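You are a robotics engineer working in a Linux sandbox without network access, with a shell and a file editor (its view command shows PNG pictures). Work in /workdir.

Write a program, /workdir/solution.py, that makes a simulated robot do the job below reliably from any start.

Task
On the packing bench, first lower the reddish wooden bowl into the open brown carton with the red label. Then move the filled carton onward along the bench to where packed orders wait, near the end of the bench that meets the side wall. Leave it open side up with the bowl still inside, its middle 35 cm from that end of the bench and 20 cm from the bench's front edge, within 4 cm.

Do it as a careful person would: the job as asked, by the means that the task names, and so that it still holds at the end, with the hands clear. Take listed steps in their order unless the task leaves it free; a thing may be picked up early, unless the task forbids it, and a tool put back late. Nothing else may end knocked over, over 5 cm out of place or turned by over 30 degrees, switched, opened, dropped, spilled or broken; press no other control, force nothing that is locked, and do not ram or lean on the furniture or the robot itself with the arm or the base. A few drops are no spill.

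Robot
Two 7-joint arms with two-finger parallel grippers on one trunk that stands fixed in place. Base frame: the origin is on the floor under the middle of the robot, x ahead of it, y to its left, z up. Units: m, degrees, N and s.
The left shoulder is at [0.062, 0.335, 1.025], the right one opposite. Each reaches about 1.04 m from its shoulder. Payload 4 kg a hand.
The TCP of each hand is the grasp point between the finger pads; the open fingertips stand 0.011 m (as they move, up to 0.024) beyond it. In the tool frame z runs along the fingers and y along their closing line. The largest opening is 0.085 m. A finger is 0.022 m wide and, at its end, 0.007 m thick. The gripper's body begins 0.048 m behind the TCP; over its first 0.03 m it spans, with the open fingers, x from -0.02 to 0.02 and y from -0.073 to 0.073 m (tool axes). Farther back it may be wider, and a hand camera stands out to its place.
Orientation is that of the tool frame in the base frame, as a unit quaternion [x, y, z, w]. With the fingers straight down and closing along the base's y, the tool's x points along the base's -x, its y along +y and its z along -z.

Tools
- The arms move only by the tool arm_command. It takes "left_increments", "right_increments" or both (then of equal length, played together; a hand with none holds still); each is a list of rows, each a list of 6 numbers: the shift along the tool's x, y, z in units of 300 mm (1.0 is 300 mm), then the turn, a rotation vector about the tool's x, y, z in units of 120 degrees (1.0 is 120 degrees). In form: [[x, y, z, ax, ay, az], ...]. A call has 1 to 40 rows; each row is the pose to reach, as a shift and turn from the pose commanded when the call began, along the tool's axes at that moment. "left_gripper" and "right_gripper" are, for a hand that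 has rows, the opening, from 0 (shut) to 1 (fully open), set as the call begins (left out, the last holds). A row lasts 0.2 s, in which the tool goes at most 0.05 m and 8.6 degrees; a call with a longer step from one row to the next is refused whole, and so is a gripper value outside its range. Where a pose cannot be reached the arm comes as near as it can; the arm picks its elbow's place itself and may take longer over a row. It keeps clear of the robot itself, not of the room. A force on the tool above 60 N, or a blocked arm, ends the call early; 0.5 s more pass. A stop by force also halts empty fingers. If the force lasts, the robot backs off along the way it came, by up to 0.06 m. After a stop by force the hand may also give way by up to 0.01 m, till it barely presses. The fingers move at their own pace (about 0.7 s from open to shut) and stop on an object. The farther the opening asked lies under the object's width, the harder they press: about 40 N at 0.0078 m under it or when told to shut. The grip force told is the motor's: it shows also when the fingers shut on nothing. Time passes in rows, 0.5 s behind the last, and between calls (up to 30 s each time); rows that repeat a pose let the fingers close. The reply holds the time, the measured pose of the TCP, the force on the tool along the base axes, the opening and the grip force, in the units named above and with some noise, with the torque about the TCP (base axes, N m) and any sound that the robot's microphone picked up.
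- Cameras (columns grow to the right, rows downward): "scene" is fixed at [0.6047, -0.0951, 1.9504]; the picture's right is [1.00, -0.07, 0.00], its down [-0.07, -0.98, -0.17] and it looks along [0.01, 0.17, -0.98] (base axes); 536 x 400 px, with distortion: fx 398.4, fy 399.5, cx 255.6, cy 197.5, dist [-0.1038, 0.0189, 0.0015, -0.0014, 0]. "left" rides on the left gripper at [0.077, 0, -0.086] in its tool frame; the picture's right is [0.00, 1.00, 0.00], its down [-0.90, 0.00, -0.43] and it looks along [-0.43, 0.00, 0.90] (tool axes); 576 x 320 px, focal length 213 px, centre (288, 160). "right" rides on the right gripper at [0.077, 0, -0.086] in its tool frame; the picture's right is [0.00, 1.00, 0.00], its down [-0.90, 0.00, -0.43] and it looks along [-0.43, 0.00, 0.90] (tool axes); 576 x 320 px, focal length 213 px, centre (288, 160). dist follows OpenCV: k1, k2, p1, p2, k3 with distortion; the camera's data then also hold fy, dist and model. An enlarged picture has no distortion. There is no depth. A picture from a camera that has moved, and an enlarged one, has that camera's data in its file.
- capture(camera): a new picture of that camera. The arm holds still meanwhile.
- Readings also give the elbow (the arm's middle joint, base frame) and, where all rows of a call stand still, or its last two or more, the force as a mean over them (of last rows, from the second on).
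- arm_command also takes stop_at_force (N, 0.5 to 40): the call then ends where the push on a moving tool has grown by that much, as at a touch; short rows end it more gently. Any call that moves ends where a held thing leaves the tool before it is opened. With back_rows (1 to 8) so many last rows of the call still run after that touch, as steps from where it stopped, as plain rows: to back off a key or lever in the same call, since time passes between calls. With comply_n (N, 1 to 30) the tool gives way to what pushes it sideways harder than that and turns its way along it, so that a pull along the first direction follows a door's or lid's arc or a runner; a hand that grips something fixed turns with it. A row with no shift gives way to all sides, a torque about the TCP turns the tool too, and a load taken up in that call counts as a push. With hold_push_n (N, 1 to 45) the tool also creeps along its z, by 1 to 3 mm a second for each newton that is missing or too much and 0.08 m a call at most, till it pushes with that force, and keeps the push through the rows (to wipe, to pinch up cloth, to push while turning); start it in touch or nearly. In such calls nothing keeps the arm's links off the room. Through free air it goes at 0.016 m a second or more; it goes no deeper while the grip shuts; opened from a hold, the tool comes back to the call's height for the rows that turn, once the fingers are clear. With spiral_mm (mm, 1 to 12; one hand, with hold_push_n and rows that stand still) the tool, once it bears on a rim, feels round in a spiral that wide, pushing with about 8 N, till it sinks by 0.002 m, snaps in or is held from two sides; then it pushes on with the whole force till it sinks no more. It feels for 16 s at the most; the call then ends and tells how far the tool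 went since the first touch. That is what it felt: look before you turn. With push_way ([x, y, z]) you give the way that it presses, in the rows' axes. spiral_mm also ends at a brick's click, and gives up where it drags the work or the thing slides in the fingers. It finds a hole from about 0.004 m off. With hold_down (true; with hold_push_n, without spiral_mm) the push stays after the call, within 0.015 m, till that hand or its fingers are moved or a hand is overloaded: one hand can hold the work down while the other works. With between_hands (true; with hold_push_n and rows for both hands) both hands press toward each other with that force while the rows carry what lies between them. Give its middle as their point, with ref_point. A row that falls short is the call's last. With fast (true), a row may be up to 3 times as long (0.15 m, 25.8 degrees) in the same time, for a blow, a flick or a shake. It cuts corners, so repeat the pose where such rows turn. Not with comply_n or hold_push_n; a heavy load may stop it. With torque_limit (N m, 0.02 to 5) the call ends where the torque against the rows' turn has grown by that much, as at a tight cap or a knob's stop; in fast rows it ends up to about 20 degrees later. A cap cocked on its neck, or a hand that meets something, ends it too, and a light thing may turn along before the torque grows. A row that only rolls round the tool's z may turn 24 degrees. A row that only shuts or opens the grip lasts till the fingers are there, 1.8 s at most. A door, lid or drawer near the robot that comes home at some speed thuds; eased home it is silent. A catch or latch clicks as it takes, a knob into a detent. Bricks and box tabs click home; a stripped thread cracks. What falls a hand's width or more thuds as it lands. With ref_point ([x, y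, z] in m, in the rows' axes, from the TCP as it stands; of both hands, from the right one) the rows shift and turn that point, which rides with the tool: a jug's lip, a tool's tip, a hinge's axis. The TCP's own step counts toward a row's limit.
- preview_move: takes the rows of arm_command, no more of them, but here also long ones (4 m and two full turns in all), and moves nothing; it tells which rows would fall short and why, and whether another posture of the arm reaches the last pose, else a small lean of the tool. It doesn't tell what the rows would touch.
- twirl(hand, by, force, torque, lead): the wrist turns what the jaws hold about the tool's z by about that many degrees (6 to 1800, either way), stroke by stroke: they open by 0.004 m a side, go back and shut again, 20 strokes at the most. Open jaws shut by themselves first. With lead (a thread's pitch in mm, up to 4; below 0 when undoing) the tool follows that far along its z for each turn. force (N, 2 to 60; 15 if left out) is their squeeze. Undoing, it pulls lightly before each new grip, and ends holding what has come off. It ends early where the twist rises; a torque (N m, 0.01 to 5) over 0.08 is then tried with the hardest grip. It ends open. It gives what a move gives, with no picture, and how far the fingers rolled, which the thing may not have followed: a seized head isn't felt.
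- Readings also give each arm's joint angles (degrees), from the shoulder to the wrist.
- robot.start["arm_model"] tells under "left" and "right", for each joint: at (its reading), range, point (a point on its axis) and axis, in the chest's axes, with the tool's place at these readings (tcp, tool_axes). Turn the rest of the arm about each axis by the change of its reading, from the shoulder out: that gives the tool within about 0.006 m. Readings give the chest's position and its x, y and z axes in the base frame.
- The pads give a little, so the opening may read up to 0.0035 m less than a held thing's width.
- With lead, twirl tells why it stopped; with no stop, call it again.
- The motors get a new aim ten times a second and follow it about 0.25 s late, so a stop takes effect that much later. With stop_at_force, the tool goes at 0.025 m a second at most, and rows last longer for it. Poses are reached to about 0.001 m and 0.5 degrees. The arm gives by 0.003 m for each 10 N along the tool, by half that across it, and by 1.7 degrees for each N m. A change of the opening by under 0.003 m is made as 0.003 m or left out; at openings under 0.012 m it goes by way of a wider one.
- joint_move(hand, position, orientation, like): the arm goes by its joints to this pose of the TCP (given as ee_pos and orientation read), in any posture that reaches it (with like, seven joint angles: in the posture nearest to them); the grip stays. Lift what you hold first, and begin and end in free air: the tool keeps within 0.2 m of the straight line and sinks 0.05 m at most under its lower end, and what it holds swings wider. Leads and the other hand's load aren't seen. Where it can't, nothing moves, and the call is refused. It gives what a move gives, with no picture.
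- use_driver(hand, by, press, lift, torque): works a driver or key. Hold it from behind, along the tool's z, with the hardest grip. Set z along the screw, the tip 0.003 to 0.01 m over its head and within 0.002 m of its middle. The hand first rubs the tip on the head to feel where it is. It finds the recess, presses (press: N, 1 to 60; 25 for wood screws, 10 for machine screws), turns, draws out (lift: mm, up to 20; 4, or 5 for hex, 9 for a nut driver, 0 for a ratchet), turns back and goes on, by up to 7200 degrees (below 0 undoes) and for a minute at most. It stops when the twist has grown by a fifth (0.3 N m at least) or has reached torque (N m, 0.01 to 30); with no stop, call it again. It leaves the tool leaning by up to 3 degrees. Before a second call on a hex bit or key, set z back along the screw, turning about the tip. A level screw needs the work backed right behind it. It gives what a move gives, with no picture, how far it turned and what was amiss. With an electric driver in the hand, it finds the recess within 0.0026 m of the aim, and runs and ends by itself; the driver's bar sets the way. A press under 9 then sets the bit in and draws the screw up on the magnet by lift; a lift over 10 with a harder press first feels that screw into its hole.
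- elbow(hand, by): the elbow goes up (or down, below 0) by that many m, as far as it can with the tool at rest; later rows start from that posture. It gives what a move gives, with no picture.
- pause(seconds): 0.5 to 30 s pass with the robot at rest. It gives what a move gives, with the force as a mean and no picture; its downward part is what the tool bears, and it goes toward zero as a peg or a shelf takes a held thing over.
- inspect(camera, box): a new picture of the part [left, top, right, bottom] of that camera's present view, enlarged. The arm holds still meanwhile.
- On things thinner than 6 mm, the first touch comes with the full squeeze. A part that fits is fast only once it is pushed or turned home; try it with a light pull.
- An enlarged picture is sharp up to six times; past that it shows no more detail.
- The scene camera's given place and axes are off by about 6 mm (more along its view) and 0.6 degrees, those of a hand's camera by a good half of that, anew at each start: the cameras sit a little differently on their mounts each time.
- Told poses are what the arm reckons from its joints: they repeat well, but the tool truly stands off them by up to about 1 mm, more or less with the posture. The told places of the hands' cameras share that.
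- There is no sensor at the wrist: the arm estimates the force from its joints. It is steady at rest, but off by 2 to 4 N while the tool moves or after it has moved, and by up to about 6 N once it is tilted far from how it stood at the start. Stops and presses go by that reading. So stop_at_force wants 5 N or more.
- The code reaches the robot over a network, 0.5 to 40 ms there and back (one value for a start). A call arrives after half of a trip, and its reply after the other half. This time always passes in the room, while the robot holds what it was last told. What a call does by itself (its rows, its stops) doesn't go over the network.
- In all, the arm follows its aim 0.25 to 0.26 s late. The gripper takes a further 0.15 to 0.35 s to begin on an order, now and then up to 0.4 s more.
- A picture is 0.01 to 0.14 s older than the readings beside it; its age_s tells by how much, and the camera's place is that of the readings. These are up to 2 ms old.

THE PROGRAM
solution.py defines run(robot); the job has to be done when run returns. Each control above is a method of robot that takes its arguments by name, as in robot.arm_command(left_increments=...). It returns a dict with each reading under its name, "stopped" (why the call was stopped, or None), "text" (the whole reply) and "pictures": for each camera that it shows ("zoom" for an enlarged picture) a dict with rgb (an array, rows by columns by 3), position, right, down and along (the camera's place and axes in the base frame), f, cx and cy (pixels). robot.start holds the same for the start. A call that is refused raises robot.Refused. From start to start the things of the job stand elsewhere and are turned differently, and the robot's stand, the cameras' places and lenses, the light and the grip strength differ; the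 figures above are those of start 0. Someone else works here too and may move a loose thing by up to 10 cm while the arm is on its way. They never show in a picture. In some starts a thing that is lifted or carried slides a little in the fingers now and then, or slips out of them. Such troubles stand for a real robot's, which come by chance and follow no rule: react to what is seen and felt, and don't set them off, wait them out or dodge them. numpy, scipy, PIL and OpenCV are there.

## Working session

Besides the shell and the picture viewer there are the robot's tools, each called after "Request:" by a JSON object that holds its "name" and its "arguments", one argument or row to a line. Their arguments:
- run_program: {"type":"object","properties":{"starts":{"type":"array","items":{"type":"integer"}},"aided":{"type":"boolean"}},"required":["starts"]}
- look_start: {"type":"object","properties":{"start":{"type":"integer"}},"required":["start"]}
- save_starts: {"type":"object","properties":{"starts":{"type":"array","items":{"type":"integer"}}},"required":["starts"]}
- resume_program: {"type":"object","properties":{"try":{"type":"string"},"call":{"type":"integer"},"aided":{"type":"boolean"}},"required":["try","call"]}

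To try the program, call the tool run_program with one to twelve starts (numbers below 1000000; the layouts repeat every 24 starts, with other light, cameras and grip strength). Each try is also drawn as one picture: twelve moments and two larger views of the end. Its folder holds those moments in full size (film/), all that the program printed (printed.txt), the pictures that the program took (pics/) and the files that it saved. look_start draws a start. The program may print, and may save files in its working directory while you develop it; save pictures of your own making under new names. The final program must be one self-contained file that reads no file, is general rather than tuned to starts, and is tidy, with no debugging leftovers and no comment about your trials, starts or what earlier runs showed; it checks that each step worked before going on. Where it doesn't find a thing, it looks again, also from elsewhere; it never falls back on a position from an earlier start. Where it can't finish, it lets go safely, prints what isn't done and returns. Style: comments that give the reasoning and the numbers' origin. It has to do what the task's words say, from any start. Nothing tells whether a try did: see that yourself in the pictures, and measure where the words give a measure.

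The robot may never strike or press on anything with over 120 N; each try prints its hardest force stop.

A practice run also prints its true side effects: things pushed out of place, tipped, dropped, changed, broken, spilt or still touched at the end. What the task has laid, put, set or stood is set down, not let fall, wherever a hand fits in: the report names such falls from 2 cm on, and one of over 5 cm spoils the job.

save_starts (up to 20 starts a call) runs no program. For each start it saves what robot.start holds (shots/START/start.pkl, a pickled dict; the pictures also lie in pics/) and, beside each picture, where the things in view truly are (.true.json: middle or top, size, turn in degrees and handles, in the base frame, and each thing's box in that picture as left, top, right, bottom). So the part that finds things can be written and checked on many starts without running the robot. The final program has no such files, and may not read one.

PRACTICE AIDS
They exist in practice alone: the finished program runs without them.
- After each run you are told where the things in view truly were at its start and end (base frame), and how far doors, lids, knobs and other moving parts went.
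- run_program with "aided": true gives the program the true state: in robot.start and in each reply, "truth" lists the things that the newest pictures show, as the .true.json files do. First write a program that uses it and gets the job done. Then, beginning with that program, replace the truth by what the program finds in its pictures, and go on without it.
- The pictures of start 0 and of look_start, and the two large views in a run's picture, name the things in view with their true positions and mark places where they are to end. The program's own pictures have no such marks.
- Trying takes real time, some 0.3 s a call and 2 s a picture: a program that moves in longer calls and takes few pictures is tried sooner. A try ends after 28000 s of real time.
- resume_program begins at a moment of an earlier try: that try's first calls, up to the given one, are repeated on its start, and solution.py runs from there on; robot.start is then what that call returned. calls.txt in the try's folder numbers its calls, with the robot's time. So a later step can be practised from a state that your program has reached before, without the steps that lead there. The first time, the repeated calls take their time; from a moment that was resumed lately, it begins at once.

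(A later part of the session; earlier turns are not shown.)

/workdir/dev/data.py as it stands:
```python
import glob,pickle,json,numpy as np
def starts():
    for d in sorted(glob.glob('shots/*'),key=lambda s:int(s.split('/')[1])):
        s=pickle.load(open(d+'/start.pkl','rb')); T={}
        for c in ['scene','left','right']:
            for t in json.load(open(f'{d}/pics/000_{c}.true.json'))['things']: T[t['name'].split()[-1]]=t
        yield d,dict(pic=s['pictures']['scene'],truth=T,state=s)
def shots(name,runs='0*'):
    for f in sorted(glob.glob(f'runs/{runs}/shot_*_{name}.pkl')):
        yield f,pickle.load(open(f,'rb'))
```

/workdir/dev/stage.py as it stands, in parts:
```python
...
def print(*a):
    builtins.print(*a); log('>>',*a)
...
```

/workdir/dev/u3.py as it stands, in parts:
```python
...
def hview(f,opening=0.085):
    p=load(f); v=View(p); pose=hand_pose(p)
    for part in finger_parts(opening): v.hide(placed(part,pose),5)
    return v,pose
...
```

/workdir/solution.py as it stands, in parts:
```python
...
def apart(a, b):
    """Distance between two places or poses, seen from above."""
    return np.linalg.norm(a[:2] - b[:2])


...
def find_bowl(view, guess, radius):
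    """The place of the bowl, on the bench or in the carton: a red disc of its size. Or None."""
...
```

View /workdir/dev/a.png

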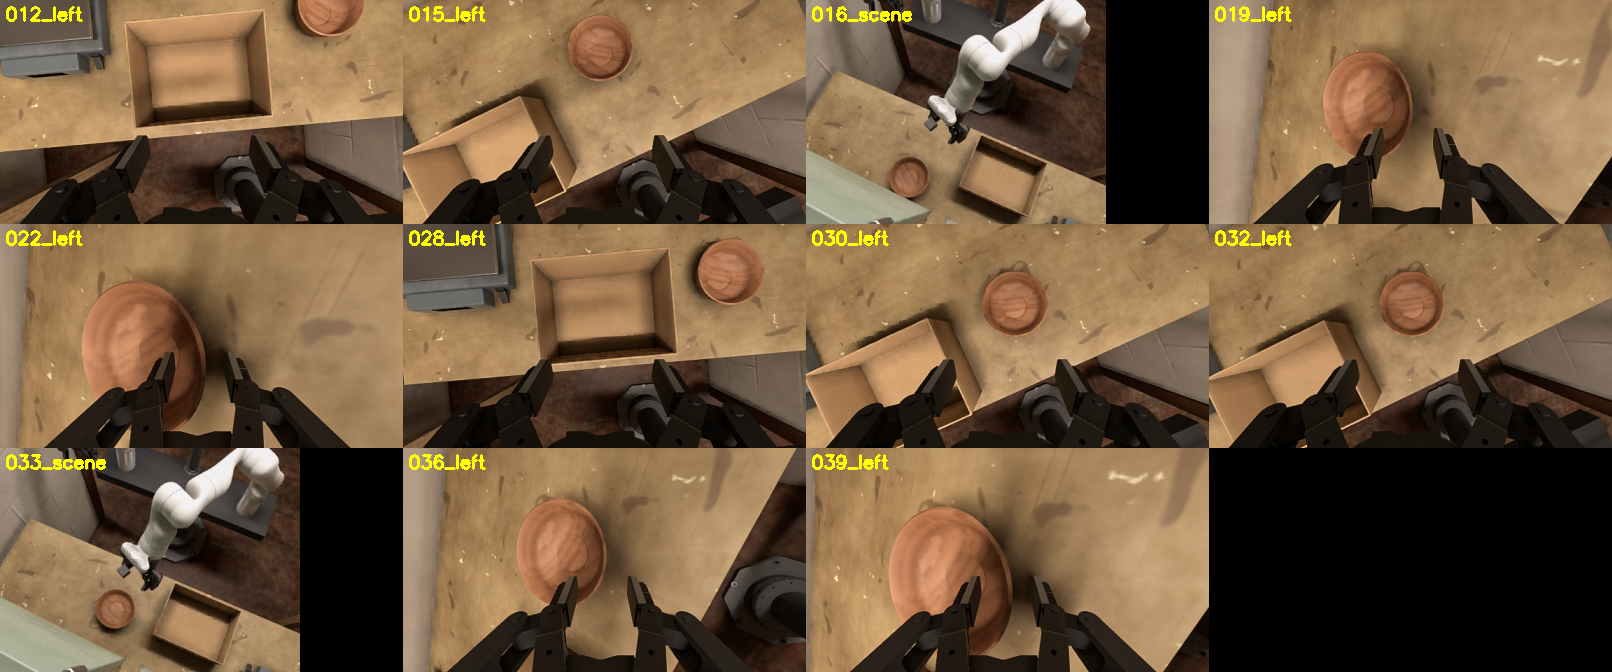

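View /workdir/dev/b.png

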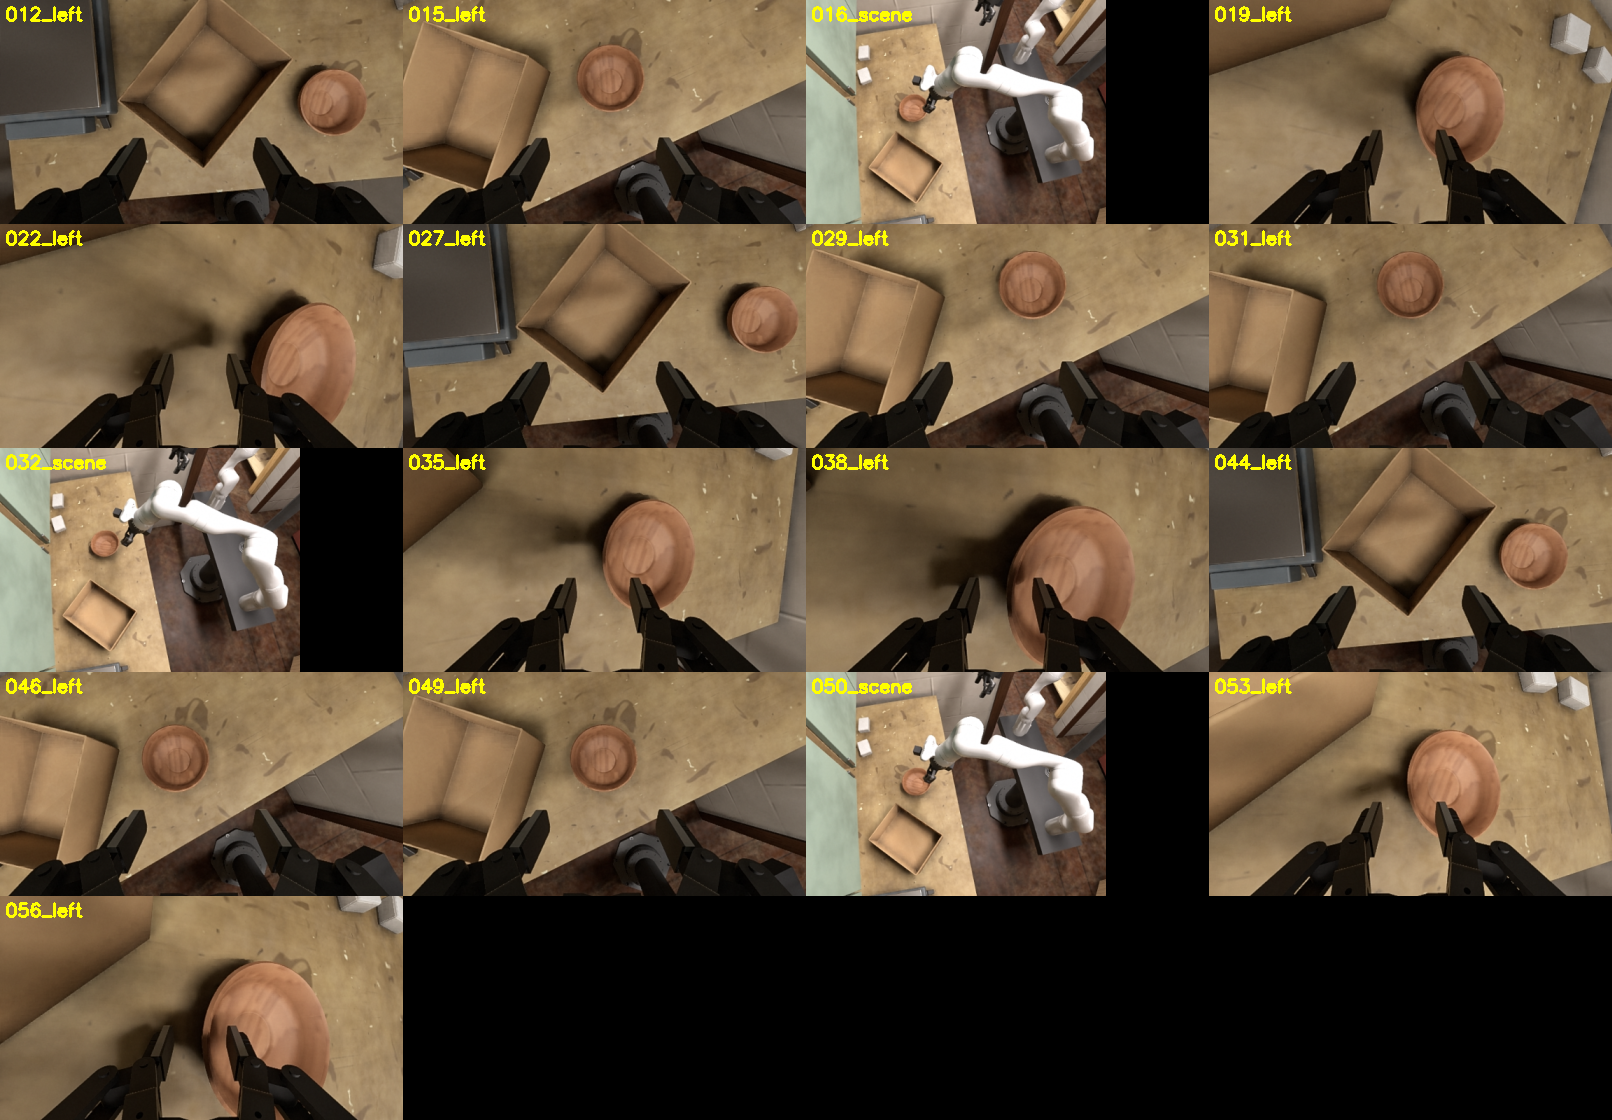

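View /workdir/dev/c.png

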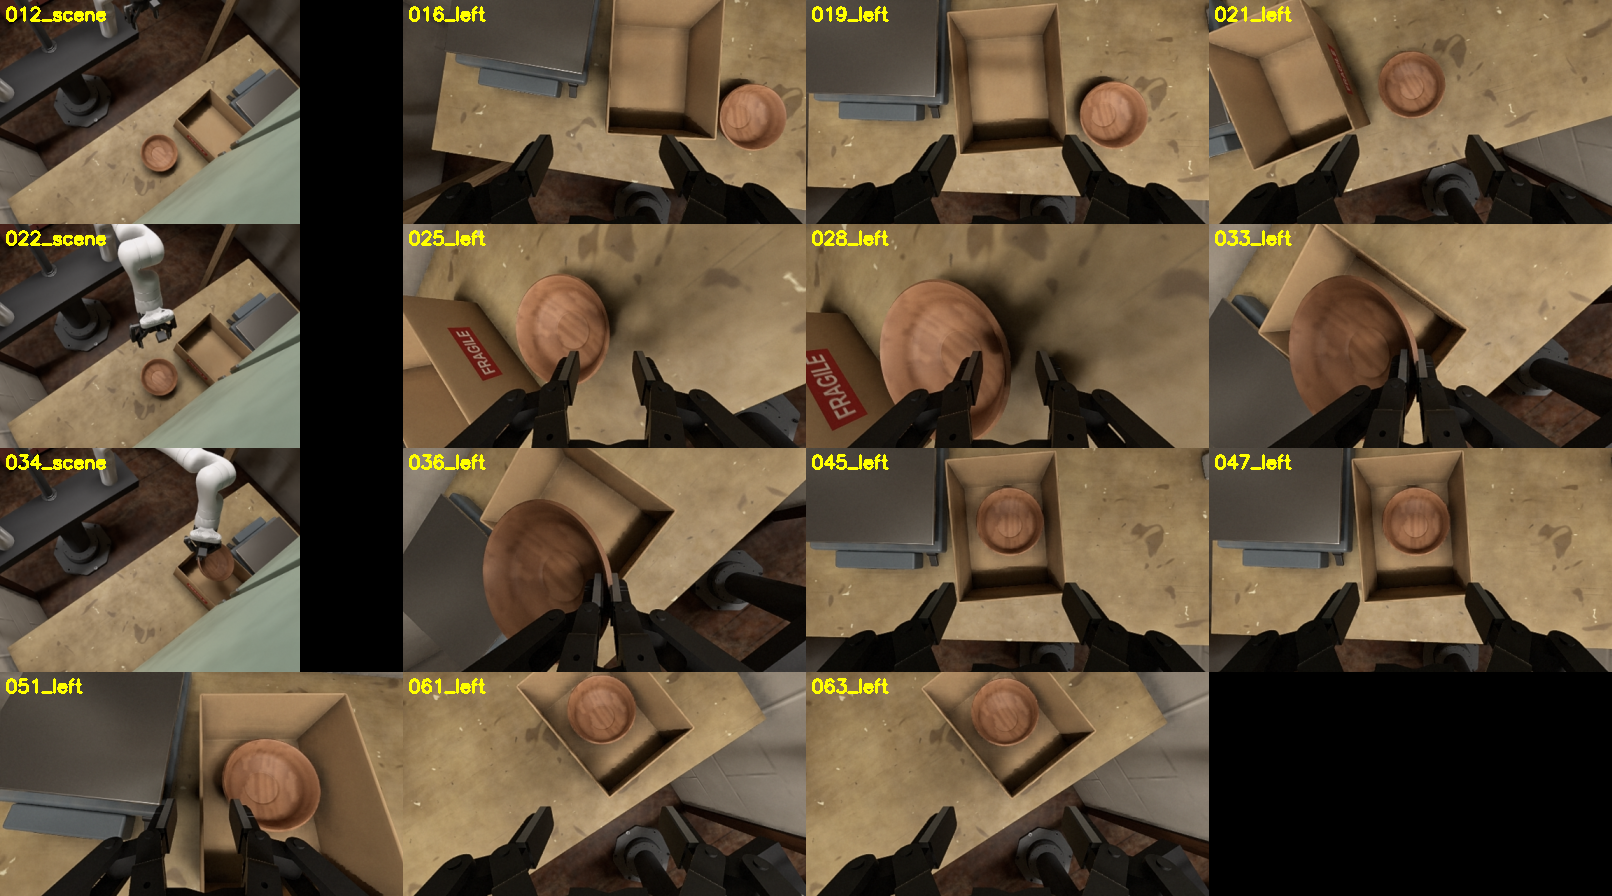

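Request:
{"name": "run_program", "arguments": {
  "starts": [1008,1009,1010,1011,1012,1013,1014,1015,1016,1017,1018,1019]
}}

```text
start 1008: the program ran to its end; ended at 94 s after 43 calls; force stops 0; side effects: none; picture: runs/019_start1008/film.png
truly, at the start (base frame, m): finished cherry bowl middle [0.879, -0.013, 0.904], turned 164.0 degrees; shipping carton middle [0.708, 0.275, 0.935], turned -95.0 degrees; packing bench top [0.88, 0.13, 0.88], turned -90.0 degrees
truly, at the end (base frame, m): finished cherry bowl middle [0.775, -0.186, 0.908], turned -131.0 degrees; shipping carton middle [0.773, -0.2, 0.935], turned -95.0 degrees; packing bench top [0.88, 0.13, 0.88], turned -90.0 degrees
truly, parts that move: parcel scale switch turns from 0 (shut) to 50 (open) degrees: 0 at the start, 0 to 0 on the way, 0 at the end; parcel scale pan slides from 0 (shut) to 12 (open) mm: -0 at the start, -0 to -0 on the way, -0 at the end
Done: the bowl is in the carton, which stands 0.4 cm from its place.

start 1009: the program ran to its end; ended at 104 s after 53 calls; force stops 0; side effects: none; picture: runs/019_start1009/film.png
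truly, at the start (base frame, m): finished cherry bowl middle [0.899, -0.076, 0.904], turned -102.0 degrees; shipping carton middle [0.852, 0.156, 0.935], turned 177.0 degrees; packing bench top [0.88, 0.13, 0.88], turned -90.0 degrees
truly, at the end (base frame, m): finished cherry bowl middle [0.781, -0.219, 0.908], turned -99.0 degrees; shipping carton middle [0.775, -0.205, 0.935], turned 178.0 degrees; packing bench top [0.88, 0.13, 0.88], turned -90.0 degrees
truly, parts that move: parcel scale switch turns from 0 (shut) to 50 (open) degrees: 0 at the start, 0 to 0 on the way, 0 at the end; parcel scale pan slides from 0 (shut) to 12 (open) mm: -0 at the start, -0 to -0 on the way, -0 at the end
The thing to grip is no longer where it was; looking again.
Done: the bowl is in the carton, which stands 0.1 cm from its place.

start 1010: the program ran to its end; ended at 110 s after 53 calls; force stops 0; side effects: none; picture: runs/019_start1010/film.png
truly, at the start (base frame, m): finished cherry bowl middle [0.82, -0.06, 0.904], turned 47.0 degrees; shipping carton middle [0.809, 0.315, 0.935], turned 16.0 degrees; packing bench top [0.88, 0.13, 0.88], turned -90.0 degrees
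truly, at the end (base frame, m): finished cherry bowl middle [0.787, -0.22, 0.908], turned 38.0 degrees; shipping carton middle [0.777, -0.204, 0.935], turned 2.0 degrees; packing bench top [0.88, 0.13, 0.88], turned -90.0 degrees
truly, parts that move: parcel scale switch turns from 0 (shut) to 50 (open) degrees: 0 at the start, 0 to 0 on the way, 0 at the end; parcel scale pan slides from 0 (shut) to 12 (open) mm: -0 at the start, -0 to -0 on the way, -0 at the end
The thing to grip is no longer where it was; looking again.
Done: the bowl is in the carton, which stands 0.3 cm from its place.

start 1011: the program ran to its end; ended at 114 s after 57 calls; force stops 0; side effects: none; picture: runs/019_start1011/film.png
truly, at the start (base frame, m): finished cherry bowl middle [0.767, 0.003, 0.904], turned 152.0 degrees; shipping carton middle [0.717, 0.297, 0.935], turned -176.0 degrees; packing bench top [0.83, 0.13, 0.88], turned -90.0 degrees
truly, at the end (base frame, m): finished cherry bowl middle [0.748, -0.201, 0.908], turned 141.0 degrees; shipping carton middle [0.727, -0.196, 0.935], turned -177.0 degrees; packing bench top [0.83, 0.13, 0.88], turned -90.0 degrees
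truly, parts that move: parcel scale switch turns from 0 (shut) to 50 (open) degrees: 0 at the start, 0 to 0 on the way, 0 at the end; parcel scale pan slides from 0 (shut) to 12 (open) mm: -0 at the start, -0 to -0 on the way, -0 at the end
The wall to grip is not between the fingers; looking again.
Done: the bowl is in the carton, which stands 0.3 cm from its place.

start 1012: the program ran to its end; ended at 92 s after 43 calls; force stops 0; side effects: none; picture: runs/019_start1012/film.png
truly, at the start (base frame, m): finished cherry bowl middle [0.849, 0.016, 0.904], turned 31.0 degrees; shipping carton middle [0.803, 0.329, 0.935], turned 131.0 degrees; packing bench top [0.88, 0.18, 0.88], turned -90.0 degrees
truly, at the end (base frame, m): finished cherry bowl middle [0.797, -0.154, 0.908], turned 19.0 degrees; shipping carton middle [0.78, -0.151, 0.935], turned 132.0 degrees; packing bench top [0.88, 0.18, 0.88], turned -90.0 degrees
truly, parts that move: parcel scale switch turns from 0 (shut) to 50 (open) degrees: 0 at the start, 0 to 0 on the way, 0 at the end; parcel scale pan slides from 0 (shut) to 12 (open) mm: -0 at the start, -0 to -0 on the way, -0 at the end
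Done: the bowl is in the carton, which stands 0.5 cm from its place.

start 1013: the program ran to its end; ended at 92 s after 43 calls; force stops 0; side effects: none; picture: runs/019_start1013/film.png
truly, at the start (base frame, m): finished cherry bowl middle [0.686, -0.052, 0.904], turned 91.0 degrees; shipping carton middle [0.724, 0.208, 0.935], turned -168.0 degrees; packing bench top [0.83, 0.08, 0.88], turned -90.0 degrees
truly, at the end (base frame, m): finished cherry bowl middle [0.748, -0.254, 0.908], turned 97.0 degrees; shipping carton middle [0.723, -0.252, 0.935], turned -168.0 degrees; packing bench top [0.83, 0.08, 0.88], turned -90.0 degrees; parcel scale switch middle [0.741, 0.42, 0.896], turned to 0.0 degrees (shut 0.0, open 50.0)
truly, parts that move: parcel scale switch turns from 0 (shut) to 50 (open) degrees: 0 at the start, 0 to 0 on the way, 0 at the end; parcel scale pan slides from 0 (shut) to 12 (open) mm: -0 at the start, -0 to -0 on the way, -0 at the end
Done: the bowl is in the carton, which stands 0.1 cm from its place.

start 1014: the program ran to its end; ended at 93 s after 43 calls; force stops 0; side effects: none; picture: runs/019_start1014/film.png
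truly, at the start (base frame, m): finished cherry bowl middle [0.871, 0.038, 0.904], turned -84.0 degrees; shipping carton middle [0.724, 0.304, 0.935], turned 160.0 degrees; packing bench top [0.88, 0.18, 0.88], turned -90.0 degrees
truly, at the end (base frame, m): finished cherry bowl middle [0.793, -0.169, 0.908], turned -98.0 degrees; shipping carton middle [0.777, -0.154, 0.935], turned 159.0 degrees; packing bench top [0.88, 0.18, 0.88], turned -90.0 degrees
truly, parts that move: parcel scale switch turns from 0 (shut) to 50 (open) degrees: 0 at the start, 0 to 0 on the way, 0 at the end; parcel scale pan slides from 0 (shut) to 12 (open) mm: -0 at the start, -0 to -0 on the way, -0 at the end
Done: the bowl is in the carton, which stands 0.3 cm from its place.

start 1015: the program ran to its end; ended at 106 s after 53 calls; force stops 0; side effects: none; picture: runs/019_start1015/film.png
truly, at the start (base frame, m): finished cherry bowl middle [0.857, -0.037, 0.904], turned -127.0 degrees; shipping carton middle [0.717, 0.274, 0.935], turned 90.0 degrees; packing bench top [0.88, 0.13, 0.88], turned -90.0 degrees
truly, at the end (base frame, m): finished cherry bowl middle [0.772, -0.181, 0.908], turned -76.0 degrees; shipping carton middle [0.776, -0.197, 0.935], turned 89.0 degrees; packing bench top [0.88, 0.13, 0.88], turned -90.0 degrees
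truly, parts that move: parcel scale switch turns from 0 (shut) to 50 (open) degrees: 0 at the start, 0 to 0 on the way, 0 at the end; parcel scale pan slides from 0 (shut) to 12 (open) mm: -0 at the start, -0 to -0 on the way, -0 at the end
The thing to grip is no longer where it was; looking again.
Done: the bowl is in the carton, which stands 0.6 cm from its place.

start 1016: the program ran to its end; ended at 92 s after 43 calls; force stops 0; side effects: none; picture: runs/019_start1016/film.png
truly, at the start (base frame, m): finished cherry bowl middle [0.793, -0.038, 0.904], turned 9.0 degrees; shipping carton middle [0.756, 0.218, 0.935], turned 65.0 degrees; packing bench top [0.88, 0.13, 0.88], turned -90.0 degrees
truly, at the end (base frame, m): finished cherry bowl middle [0.798, -0.18, 0.908], turned 20.0 degrees; shipping carton middle [0.782, -0.197, 0.935], turned 65.0 degrees; packing bench top [0.88, 0.13, 0.88], turned -90.0 degrees
truly, parts that move: parcel scale switch turns from 0 (shut) to 50 (open) degrees: 0 at the start, 0 to 0 on the way, 0 at the end; parcel scale pan slides from 0 (shut) to 12 (open) mm: -0 at the start, -0 to -0 on the way, -0 at the end
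Done: the bowl is in the carton, which stands 0.5 cm from its place.

start 1017: the program ran to its end; ended at 91 s after 43 calls; force stops 0; side effects: none; picture: runs/019_start1017/film.png
truly, at the start (base frame, m): finished cherry bowl middle [0.796, -0.025, 0.904], turned 129.0 degrees; shipping carton middle [0.738, 0.261, 0.935], turned 165.0 degrees; packing bench top [0.88, 0.13, 0.88], turned -90.0 degrees
truly, at the end (base frame, m): finished cherry bowl middle [0.805, -0.196, 0.908], turned 137.0 degrees; shipping carton middle [0.784, -0.195, 0.935], turned 165.0 degrees; packing bench top [0.88, 0.13, 0.88], turned -90.0 degrees
truly, parts that move: parcel scale switch turns from 0 (shut) to 50 (open) degrees: 0 at the start, 0 to 0 on the way, 0 at the end; parcel scale pan slides from 0 (shut) to 12 (open) mm: -0 at the start, -0 to -0 on the way, -0 at the end
Done: the bowl is in the carton, which stands 0.5 cm from its place.

start 1018: the program ran to its end; ended at 97 s after 46 calls; force stops 0; side effects: none; picture: runs/019_start1018/film.png
truly, at the start (base frame, m): finished cherry bowl middle [0.764, 0.007, 0.904], turned 155.0 degrees; shipping carton middle [0.81, 0.285, 0.935], turned 65.0 degrees; packing bench top [0.88, 0.13, 0.88], turned -90.0 degrees
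truly, at the end (base frame, m): finished cherry bowl middle [0.78, -0.181, 0.908], turned 170.0 degrees; shipping carton middle [0.771, -0.202, 0.935], turned 65.0 degrees; packing bench top [0.88, 0.13, 0.88], turned -90.0 degrees
truly, parts that move: parcel scale switch turns from 0 (shut) to 50 (open) degrees: 0 at the start, 0 to 0 on the way, 0 at the end; parcel scale pan slides from 0 (shut) to 12 (open) mm: -0 at the start, -0 to -0 on the way, -0 at the end
Done: the bowl is in the carton, which stands 0.7 cm from its place.

start 1019: the program ran to its end; ended at 92 s after 43 calls; force stops 0; side effects: none; picture: runs/019_start1019/film.png
truly, at the start (base frame, m): finished cherry bowl middle [0.845, -0.05, 0.904], turned 125.0 degrees; shipping carton middle [0.679, 0.23, 0.935], turned -110.0 degrees; packing bench top [0.83, 0.08, 0.88], turned -90.0 degrees
truly, at the end (base frame, m): finished cherry bowl middle [0.738, -0.241, 0.908], turned 170.0 degrees; shipping carton middle [0.731, -0.258, 0.935], turned -110.0 degrees; packing bench top [0.83, 0.08, 0.88], turned -90.0 degrees
truly, parts that move: parcel scale switch turns from 0 (shut) to 50 (open) degrees: 0 at the start, 0 to 0 on the way, 0 at the end; parcel scale pan slides from 0 (shut) to 12 (open) mm: -0 at the start, -0 to -0 on the way, -0 at the end
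Done: the bowl is in the carton, which stands 0.3 cm from its place.
```

Request:
{"name": "run_program", "arguments": {
  "starts": [1020,1021,1022,1023,1024,1025,1026,1027,1028,1029,1030,1031]
}}

```text
start 1020: the program ran to its end; ended at 98 s after 43 calls; force stops 0; side effects: none; picture: runs/020_start1020/film.png
truly, at the start (base frame, m): finished cherry bowl middle [0.896, -0.075, 0.904], turned -141.0 degrees; shipping carton middle [0.794, 0.221, 0.935], turned -143.0 degrees; packing bench top [0.88, 0.13, 0.88], turned -90.0 degrees
truly, at the end (base frame, m): finished cherry bowl middle [0.797, -0.179, 0.908], turned -102.0 degrees; shipping carton middle [0.776, -0.191, 0.935], turned -142.0 degrees; packing bench top [0.88, 0.13, 0.88], turned -90.0 degrees
truly, parts that move: parcel scale switch turns from 0 (shut) to 50 (open) degrees: 0 at the start, 0 to 0 on the way, 0 at the end; parcel scale pan slides from 0 (shut) to 12 (open) mm: -0 at the start, -0 to -0 on the way, -0 at the end
Done: the bowl is in the carton, which stands 0.4 cm from its place.

start 1021: the program ran to its end; ended at 97 s after 43 calls; force stops 0; side effects: none; picture: runs/020_start1021/film.png
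truly, at the start (base frame, m): finished cherry bowl middle [0.785, -0.028, 0.904], turned -20.0 degrees; shipping carton middle [0.846, 0.257, 0.935], turned 136.0 degrees; packing bench top [0.88, 0.08, 0.88], turned -90.0 degrees
truly, at the end (base frame, m): finished cherry bowl middle [0.795, -0.246, 0.908], turned -26.0 degrees; shipping carton middle [0.775, -0.249, 0.935], turned 136.0 degrees; packing bench top [0.88, 0.08, 0.88], turned -90.0 degrees
truly, parts that move: parcel scale switch turns from 0 (shut) to 50 (open) degrees: 0 at the start, 0 to 0 on the way, 0 at the end; parcel scale pan slides from 0 (shut) to 12 (open) mm: -0 at the start, -0 to -0 on the way, -0 at the end
Done: the bowl is in the carton, which stands 0.3 cm from its place.

start 1022: the program ran to its end; ended at 99 s after 43 calls; force stops 0; side effects: none; picture: runs/020_start1022/film.png
truly, at the start (base frame, m): finished cherry bowl middle [0.801, -0.067, 0.904], turned 160.0 degrees; shipping carton middle [0.907, 0.271, 0.935], turned -123.0 degrees; packing bench top [0.93, 0.13, 0.88], turned -90.0 degrees
truly, at the end (base frame, m): finished cherry bowl middle [0.853, -0.204, 0.908], turned 161.0 degrees; shipping carton middle [0.83, -0.206, 0.935], turned -138.0 degrees; packing bench top [0.93, 0.13, 0.88], turned -90.0 degrees
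truly, parts that move: parcel scale switch turns from 0 (shut) to 50 (open) degrees: 0 at the start, 0 to 0 on the way, 0 at the end; parcel scale pan slides from 0 (shut) to 12 (open) mm: -0 at the start, -0 to -0 on the way, -0 at the end
Done: the bowl is in the carton, which stands 0.8 cm from its place.

start 1023: the program ran to its end; ended at 94 s after 43 calls; force stops 0; side effects: none; picture: runs/020_start1023/film.png
truly, at the start (base frame, m): finished cherry bowl middle [0.739, 0.043, 0.904], turned -46.0 degrees; shipping carton middle [0.778, 0.369, 0.935], turned -101.0 degrees; packing bench top [0.83, 0.18, 0.88], turned -90.0 degrees
truly, at the end (base frame, m): finished cherry bowl middle [0.731, -0.132, 0.908], turned -26.0 degrees; shipping carton middle [0.728, -0.149, 0.935], turned -101.0 degrees; packing bench top [0.83, 0.18, 0.88], turned -90.0 degrees
truly, parts that move: parcel scale switch turns from 0 (shut) to 50 (open) degrees: 0 at the start, 0 to 0 on the way, 0 at the end; parcel scale pan slides from 0 (shut) to 12 (open) mm: -0 at the start, -0 to -0 on the way, -0 at the end
Done: the bowl is in the carton, which stands 0.3 cm from its place.

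start 1024: the program ran to its end; ended at 104 s after 49 calls; force stops 0; side effects: none; picture: runs/020_start1024/film.png
truly, at the start (base frame, m): finished cherry bowl middle [0.789, 0.115, 0.904], turned -164.0 degrees; shipping carton middle [0.847, 0.352, 0.935], turned 6.0 degrees; packing bench top [0.88, 0.18, 0.88], turned -90.0 degrees
truly, at the end (base frame, m): finished cherry bowl middle [0.793, -0.153, 0.908], turned -176.0 degrees; shipping carton middle [0.774, -0.147, 0.935], turned 6.0 degrees; packing bench top [0.88, 0.18, 0.88], turned -90.0 degrees
truly, parts that move: parcel scale switch turns from 0 (shut) to 50 (open) degrees: 0 at the start, 0 to 0 on the way, 0 at the end; parcel scale pan slides from 0 (shut) to 12 (open) mm: -0 at the start, -0 to -0 on the way, -0 at the end; gift cupboard right door turns from 0 (shut) to 110 (open) degrees: 0 at the start, 0 to 0 on the way, 0 at the end
Done: the bowl is in the carton, which stands 0.5 cm from its place.

start 1025: the program ran to its end; ended at 113 s after 57 calls; force stops 0; side effects: none; picture: runs/020_start1025/film.png
truly, at the start (base frame, m): finished cherry bowl middle [0.83, -0.078, 0.904], turned -19.0 degrees; shipping carton middle [0.735, 0.216, 0.935], turned 112.0 degrees; packing bench top [0.93, 0.13, 0.88], turned -90.0 degrees
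truly, at the end (base frame, m): finished cherry bowl middle [0.834, -0.195, 0.908], turned 43.0 degrees; shipping carton middle [0.835, -0.203, 0.935], turned 98.0 degrees; packing bench top [0.93, 0.13, 0.88], turned -90.0 degrees
truly, parts that move: parcel scale switch turns from 0 (shut) to 50 (open) degrees: 0 at the start, 0 to 0 on the way, 0 at the end
The wall to grip is not between the fingers; looking again.
Done: the bowl is in the carton, which stands 0.7 cm from its place.

start 1026: the program ran to its end; ended at 107 s after 53 calls; force stops 0; side effects: none; picture: runs/020_start1026/film.png
truly, at the start (base frame, m): finished cherry bowl middle [0.698, -0.032, 0.904], turned 99.0 degrees; shipping carton middle [0.859, 0.271, 0.935], turned 29.0 degrees; packing bench top [0.88, 0.13, 0.88], turned -90.0 degrees
truly, at the end (base frame, m): finished cherry bowl middle [0.812, -0.197, 0.908], turned 113.0 degrees; shipping carton middle [0.781, -0.196, 0.935], turned 29.0 degrees; packing bench top [0.88, 0.13, 0.88], turned -90.0 degrees
truly, parts that move: parcel scale switch turns from 0 (shut) to 50 (open) degrees: 0 at the start, 0 to 0 on the way, 0 at the end; parcel scale pan slides from 0 (shut) to 12 (open) mm: -0 at the start, -0 to -0 on the way, -0 at the end
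The thing to grip is no longer where it was; looking again.
Done: the bowl is in the carton, which stands 0.4 cm from its place.

start 1027: the program ran to its end; ended at 97 s after 43 calls; force stops 0; side effects: none; picture: runs/020_start1027/film.png
truly, at the start (base frame, m): finished cherry bowl middle [0.859, -0.077, 0.904], turned -23.0 degrees; shipping carton middle [0.826, 0.236, 0.935], turned 62.0 degrees
truly, at the end (base frame, m): finished cherry bowl middle [0.799, -0.192, 0.908], turned 13.0 degrees; shipping carton middle [0.782, -0.197, 0.935], turned 62.0 degrees; packing bench top [0.88, 0.13, 0.88], turned -90.0 degrees
truly, parts that move: parcel scale switch turns from 0 (shut) to 50 (open) degrees: 0 at the start, 0 to 0 on the way, 0 at the end; parcel scale pan slides from 0 (shut) to 12 (open) mm: -0 at the start, -0 to -0 on the way, -0 at the end
Done: the bowl is in the carton, which stands 0.2 cm from its place.

start 1028: the program ran to its end; ended at 95 s after 43 calls; force stops 0; side effects: none; picture: runs/020_start1028/film.png
truly, at the start (base frame, m): finished cherry bowl middle [0.779, 0.015, 0.904], turned 134.0 degrees; shipping carton middle [0.858, 0.313, 0.935], turned -108.0 degrees; packing bench top [0.93, 0.18, 0.88], turned -90.0 degrees
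truly, at the end (base frame, m): finished cherry bowl middle [0.829, -0.145, 0.908], turned 149.0 degrees; shipping carton middle [0.834, -0.154, 0.935], turned -107.0 degrees; packing bench top [0.93, 0.18, 0.88], turned -90.0 degrees
truly, parts that move: parcel scale switch turns from 0 (shut) to 50 (open) degrees: 0 at the start, 0 to 0 on the way, 0 at the end; parcel scale pan slides from 0 (shut) to 12 (open) mm: -0 at the start, -0 to -0 on the way, -0 at the end
Done: the bowl is in the carton, which stands 0.5 cm from its place.

start 1029: the program ran to its end; ended at 95 s after 43 calls; force stops 0; side effects: none; picture: runs/020_start1029/film.png
truly, at the start (base frame, m): finished cherry bowl middle [0.766, -0.073, 0.904], turned 20.0 degrees; shipping carton middle [0.681, 0.154, 0.935], turned 2.0 degrees; packing bench top [0.88, 0.13, 0.88], turned -90.0 degrees
truly, at the end (base frame, m): finished cherry bowl middle [0.802, -0.202, 0.908], turned 48.0 degrees; shipping carton middle [0.782, -0.198, 0.935], turned 1.0 degrees; packing bench top [0.88, 0.13, 0.88], turned -90.0 degrees
truly, parts that move: parcel scale switch turns from 0 (shut) to 50 (open) degrees: 0 at the start, 0 to 0 on the way, 0 at the end
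Done: the bowl is in the carton, which stands 0.3 cm from its place.

start 1030: the program ran to its end; ended at 95 s after 43 calls; force stops 0; side effects: none; picture: runs/020_start1030/film.png
truly, at the start (base frame, m): finished cherry bowl middle [0.764, -0.123, 0.904], turned 12.0 degrees; shipping carton middle [0.838, 0.245, 0.935], turned -14.0 degrees; packing bench top [0.88, 0.08, 0.88], turned -90.0 degrees
truly, at the end (base frame, m): finished cherry bowl middle [0.788, -0.247, 0.908], turned 52.0 degrees; shipping carton middle [0.773, -0.255, 0.935], turned -14.0 degrees; packing bench top [0.88, 0.08, 0.88], turned -90.0 degrees
truly, parts that move: parcel scale switch turns from 0 (shut) to 50 (open) degrees: 0 at the start, 0 to 0 on the way, 0 at the end; parcel scale pan slides from 0 (shut) to 12 (open) mm: -0 at the start, -0 to -0 on the way, -0 at the end
Done: the bowl is in the carton, which stands 0.2 cm from its place.

start 1031: the program ran to its end; ended at 118 s after 58 calls; force stops 0; side effects: none; picture: runs/020_start1031/film.png
truly, at the start (base frame, m): finished cherry bowl middle [0.702, -0.023, 0.904], turned 165.0 degrees; shipping carton middle [0.744, 0.342, 0.935], turned -24.0 degrees; packing bench top [0.88, 0.18, 0.88], turned -90.0 degrees
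truly, at the end (base frame, m): finished cherry bowl middle [0.806, -0.156, 0.908], turned -171.0 degrees; shipping carton middle [0.781, -0.155, 0.935], turned -24.0 degrees; packing bench top [0.88, 0.18, 0.88], turned -90.0 degrees
truly, parts that move: parcel scale switch turns from 0 (shut) to 50 (open) degrees: 0 at the start, 0 to 0 on the way, 0 at the end; parcel scale pan slides from 0 (shut) to 12 (open) mm: -0 at the start, -0 to -0 on the way, -0 at the end
The bowl has slipped out of the fingers.
Done: the bowl is in the carton, which stands 0.3 cm from its place.
```

```bash
cd /workdir && cmp solution.py runs/020_start1031/solution.py && cmp solution.py runs/017_start144/solution.py && echo same; grep -nE "open\(|pickle|truth|TODO|debug|trial[s]? show|start [0-9]" solution.py; cat > dev/u8.py <<'EOF'
from u3 import *
import glob
from data import starts
B={int(f.split('/')[1]):np.r_[d['truth']['bowl']['centre'][:2],0] for f,d in list(starts())[:24]}
np.set_printoptions(precision=1)
for run in sorted(glob.glob('runs/01[789]_*')+glob.glob('runs/020_*')):
    msgs=[l.strip()[:22] for l in open(run+'/printed.txt') if not l.startswith('Done')]
    if not msgs: continue
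    b=B[int(run.split('start')[1])%24]; fs=sorted(f[:-4] for f in glob.glob(run+'/pics/*.png') if '/000_' not in f)
    out=[]
    for f,g in zip(fs,fs[1:]):
        if 'left' in f and 'scene' in g:
            v,pose=hview(f)
            if abs(pose[5]-25)<2 and abs(pose[4])<1.5 and abs(pose[2]-1.149)<0.012:
                s=find_bowl(v,b,0.25); out.append(None if s is None else round(100*apart(s,b),1))
    print(run,msgs,'bowl from its start place at each survey (cm):',[None if o is None else float(o) for o in out])
EOF
python3 dev/u8.py
```

```text
same
runs/017_start146 ['The wall to grip is no'] bowl from its start place at each survey (cm): [0.3, 8.6]
runs/017_start149 ['The wall to grip is no'] bowl from its start place at each survey (cm): [0.2, 9.5]
runs/017_start151 ['The bowl has slipped o'] bowl from its start place at each survey (cm): [0.2, 7.5]
runs/017_start155 ['The wall to grip is no'] bowl from its start place at each survey (cm): [0.3, 8.5]
runs/018_start157 ['The wall to grip is no', 'The bowl has slipped o'] bowl from its start place at each survey (cm): [0.3, 7.0, 1.8]
runs/018_start161 ['The wall to grip is no'] bowl from its start place at each survey (cm): [0.2, 8.5]
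runs/018_start162 ['The thing to grip is n'] bowl from its start place at each survey (cm): [0.7, 8.8]
runs/018_start163 ['The wall to grip is no'] bowl from its start place at each survey (cm): [0.1, 9.3]
runs/018_start164 ['The thing to grip is n'] bowl from its start place at each survey (cm): [0.3, 6.4]
runs/019_start1009 ['The thing to grip is n'] bowl from its start place at each survey (cm): [0.1, 5.7]
runs/019_start1010 ['The thing to grip is n'] bowl from its start place at each survey (cm): [0.4, 6.5]
runs/019_start1011 ['The wall to grip is no'] bowl from its start place at each survey (cm): [0.3, 8.3]
runs/019_start1015 ['The thing to grip is n'] bowl from its start place at each survey (cm): [0.5, 8.9]
runs/020_start1025 ['The wall to grip is no'] bowl from its start place at each survey (cm): [0.5, 7.8]
runs/020_start1026 ['The thing to grip is n'] bowl from its start place at each survey (cm): [0.3, 6.3]
runs/020_start1031 ['The bowl has slipped o'] bowl from its start place at each survey (cm): [0.2, 13.4]
```

View /workdir/runs/020_start1031/film.png

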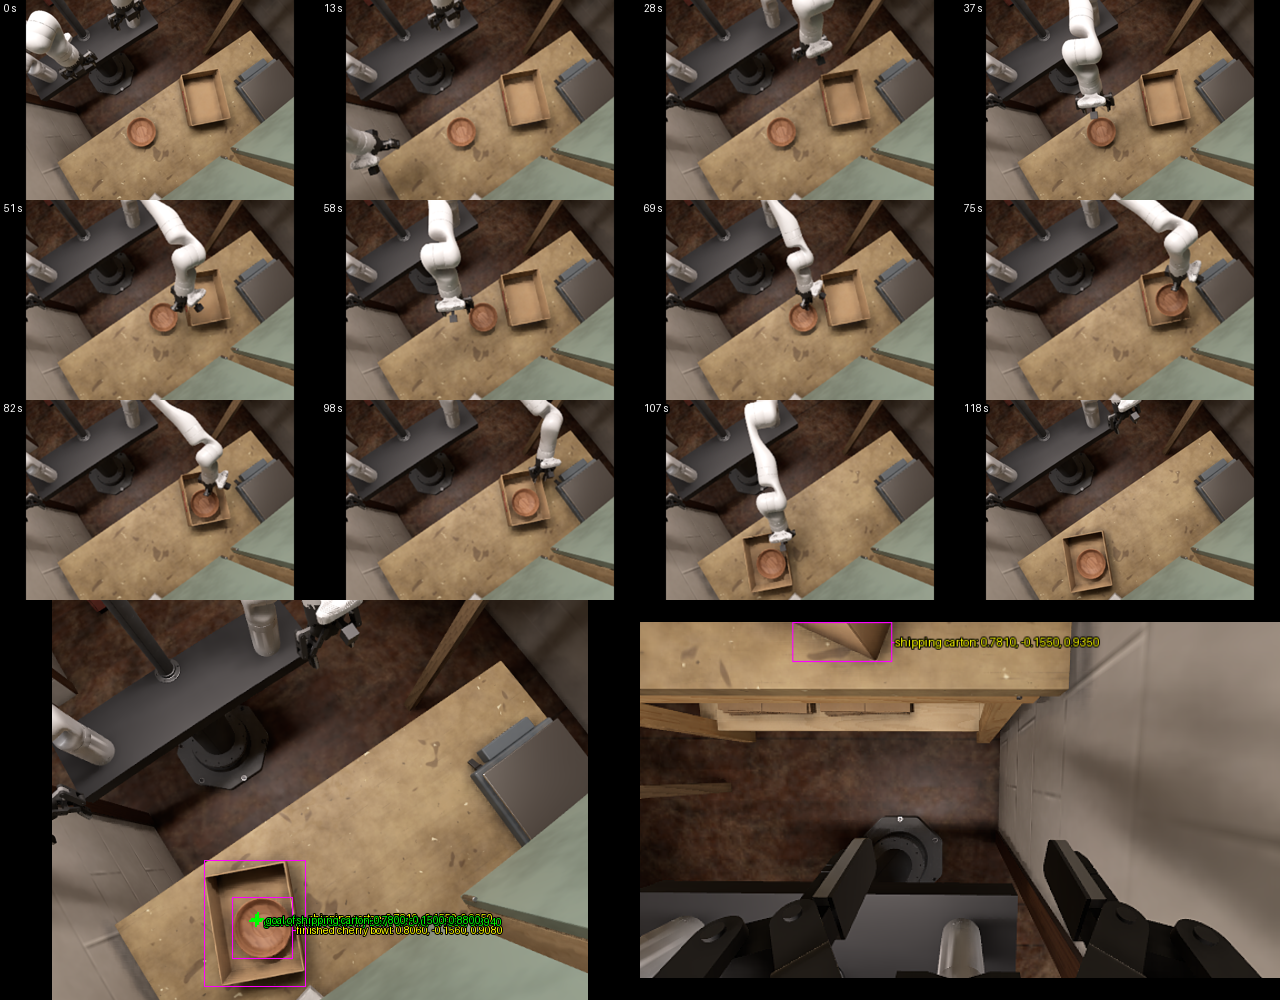

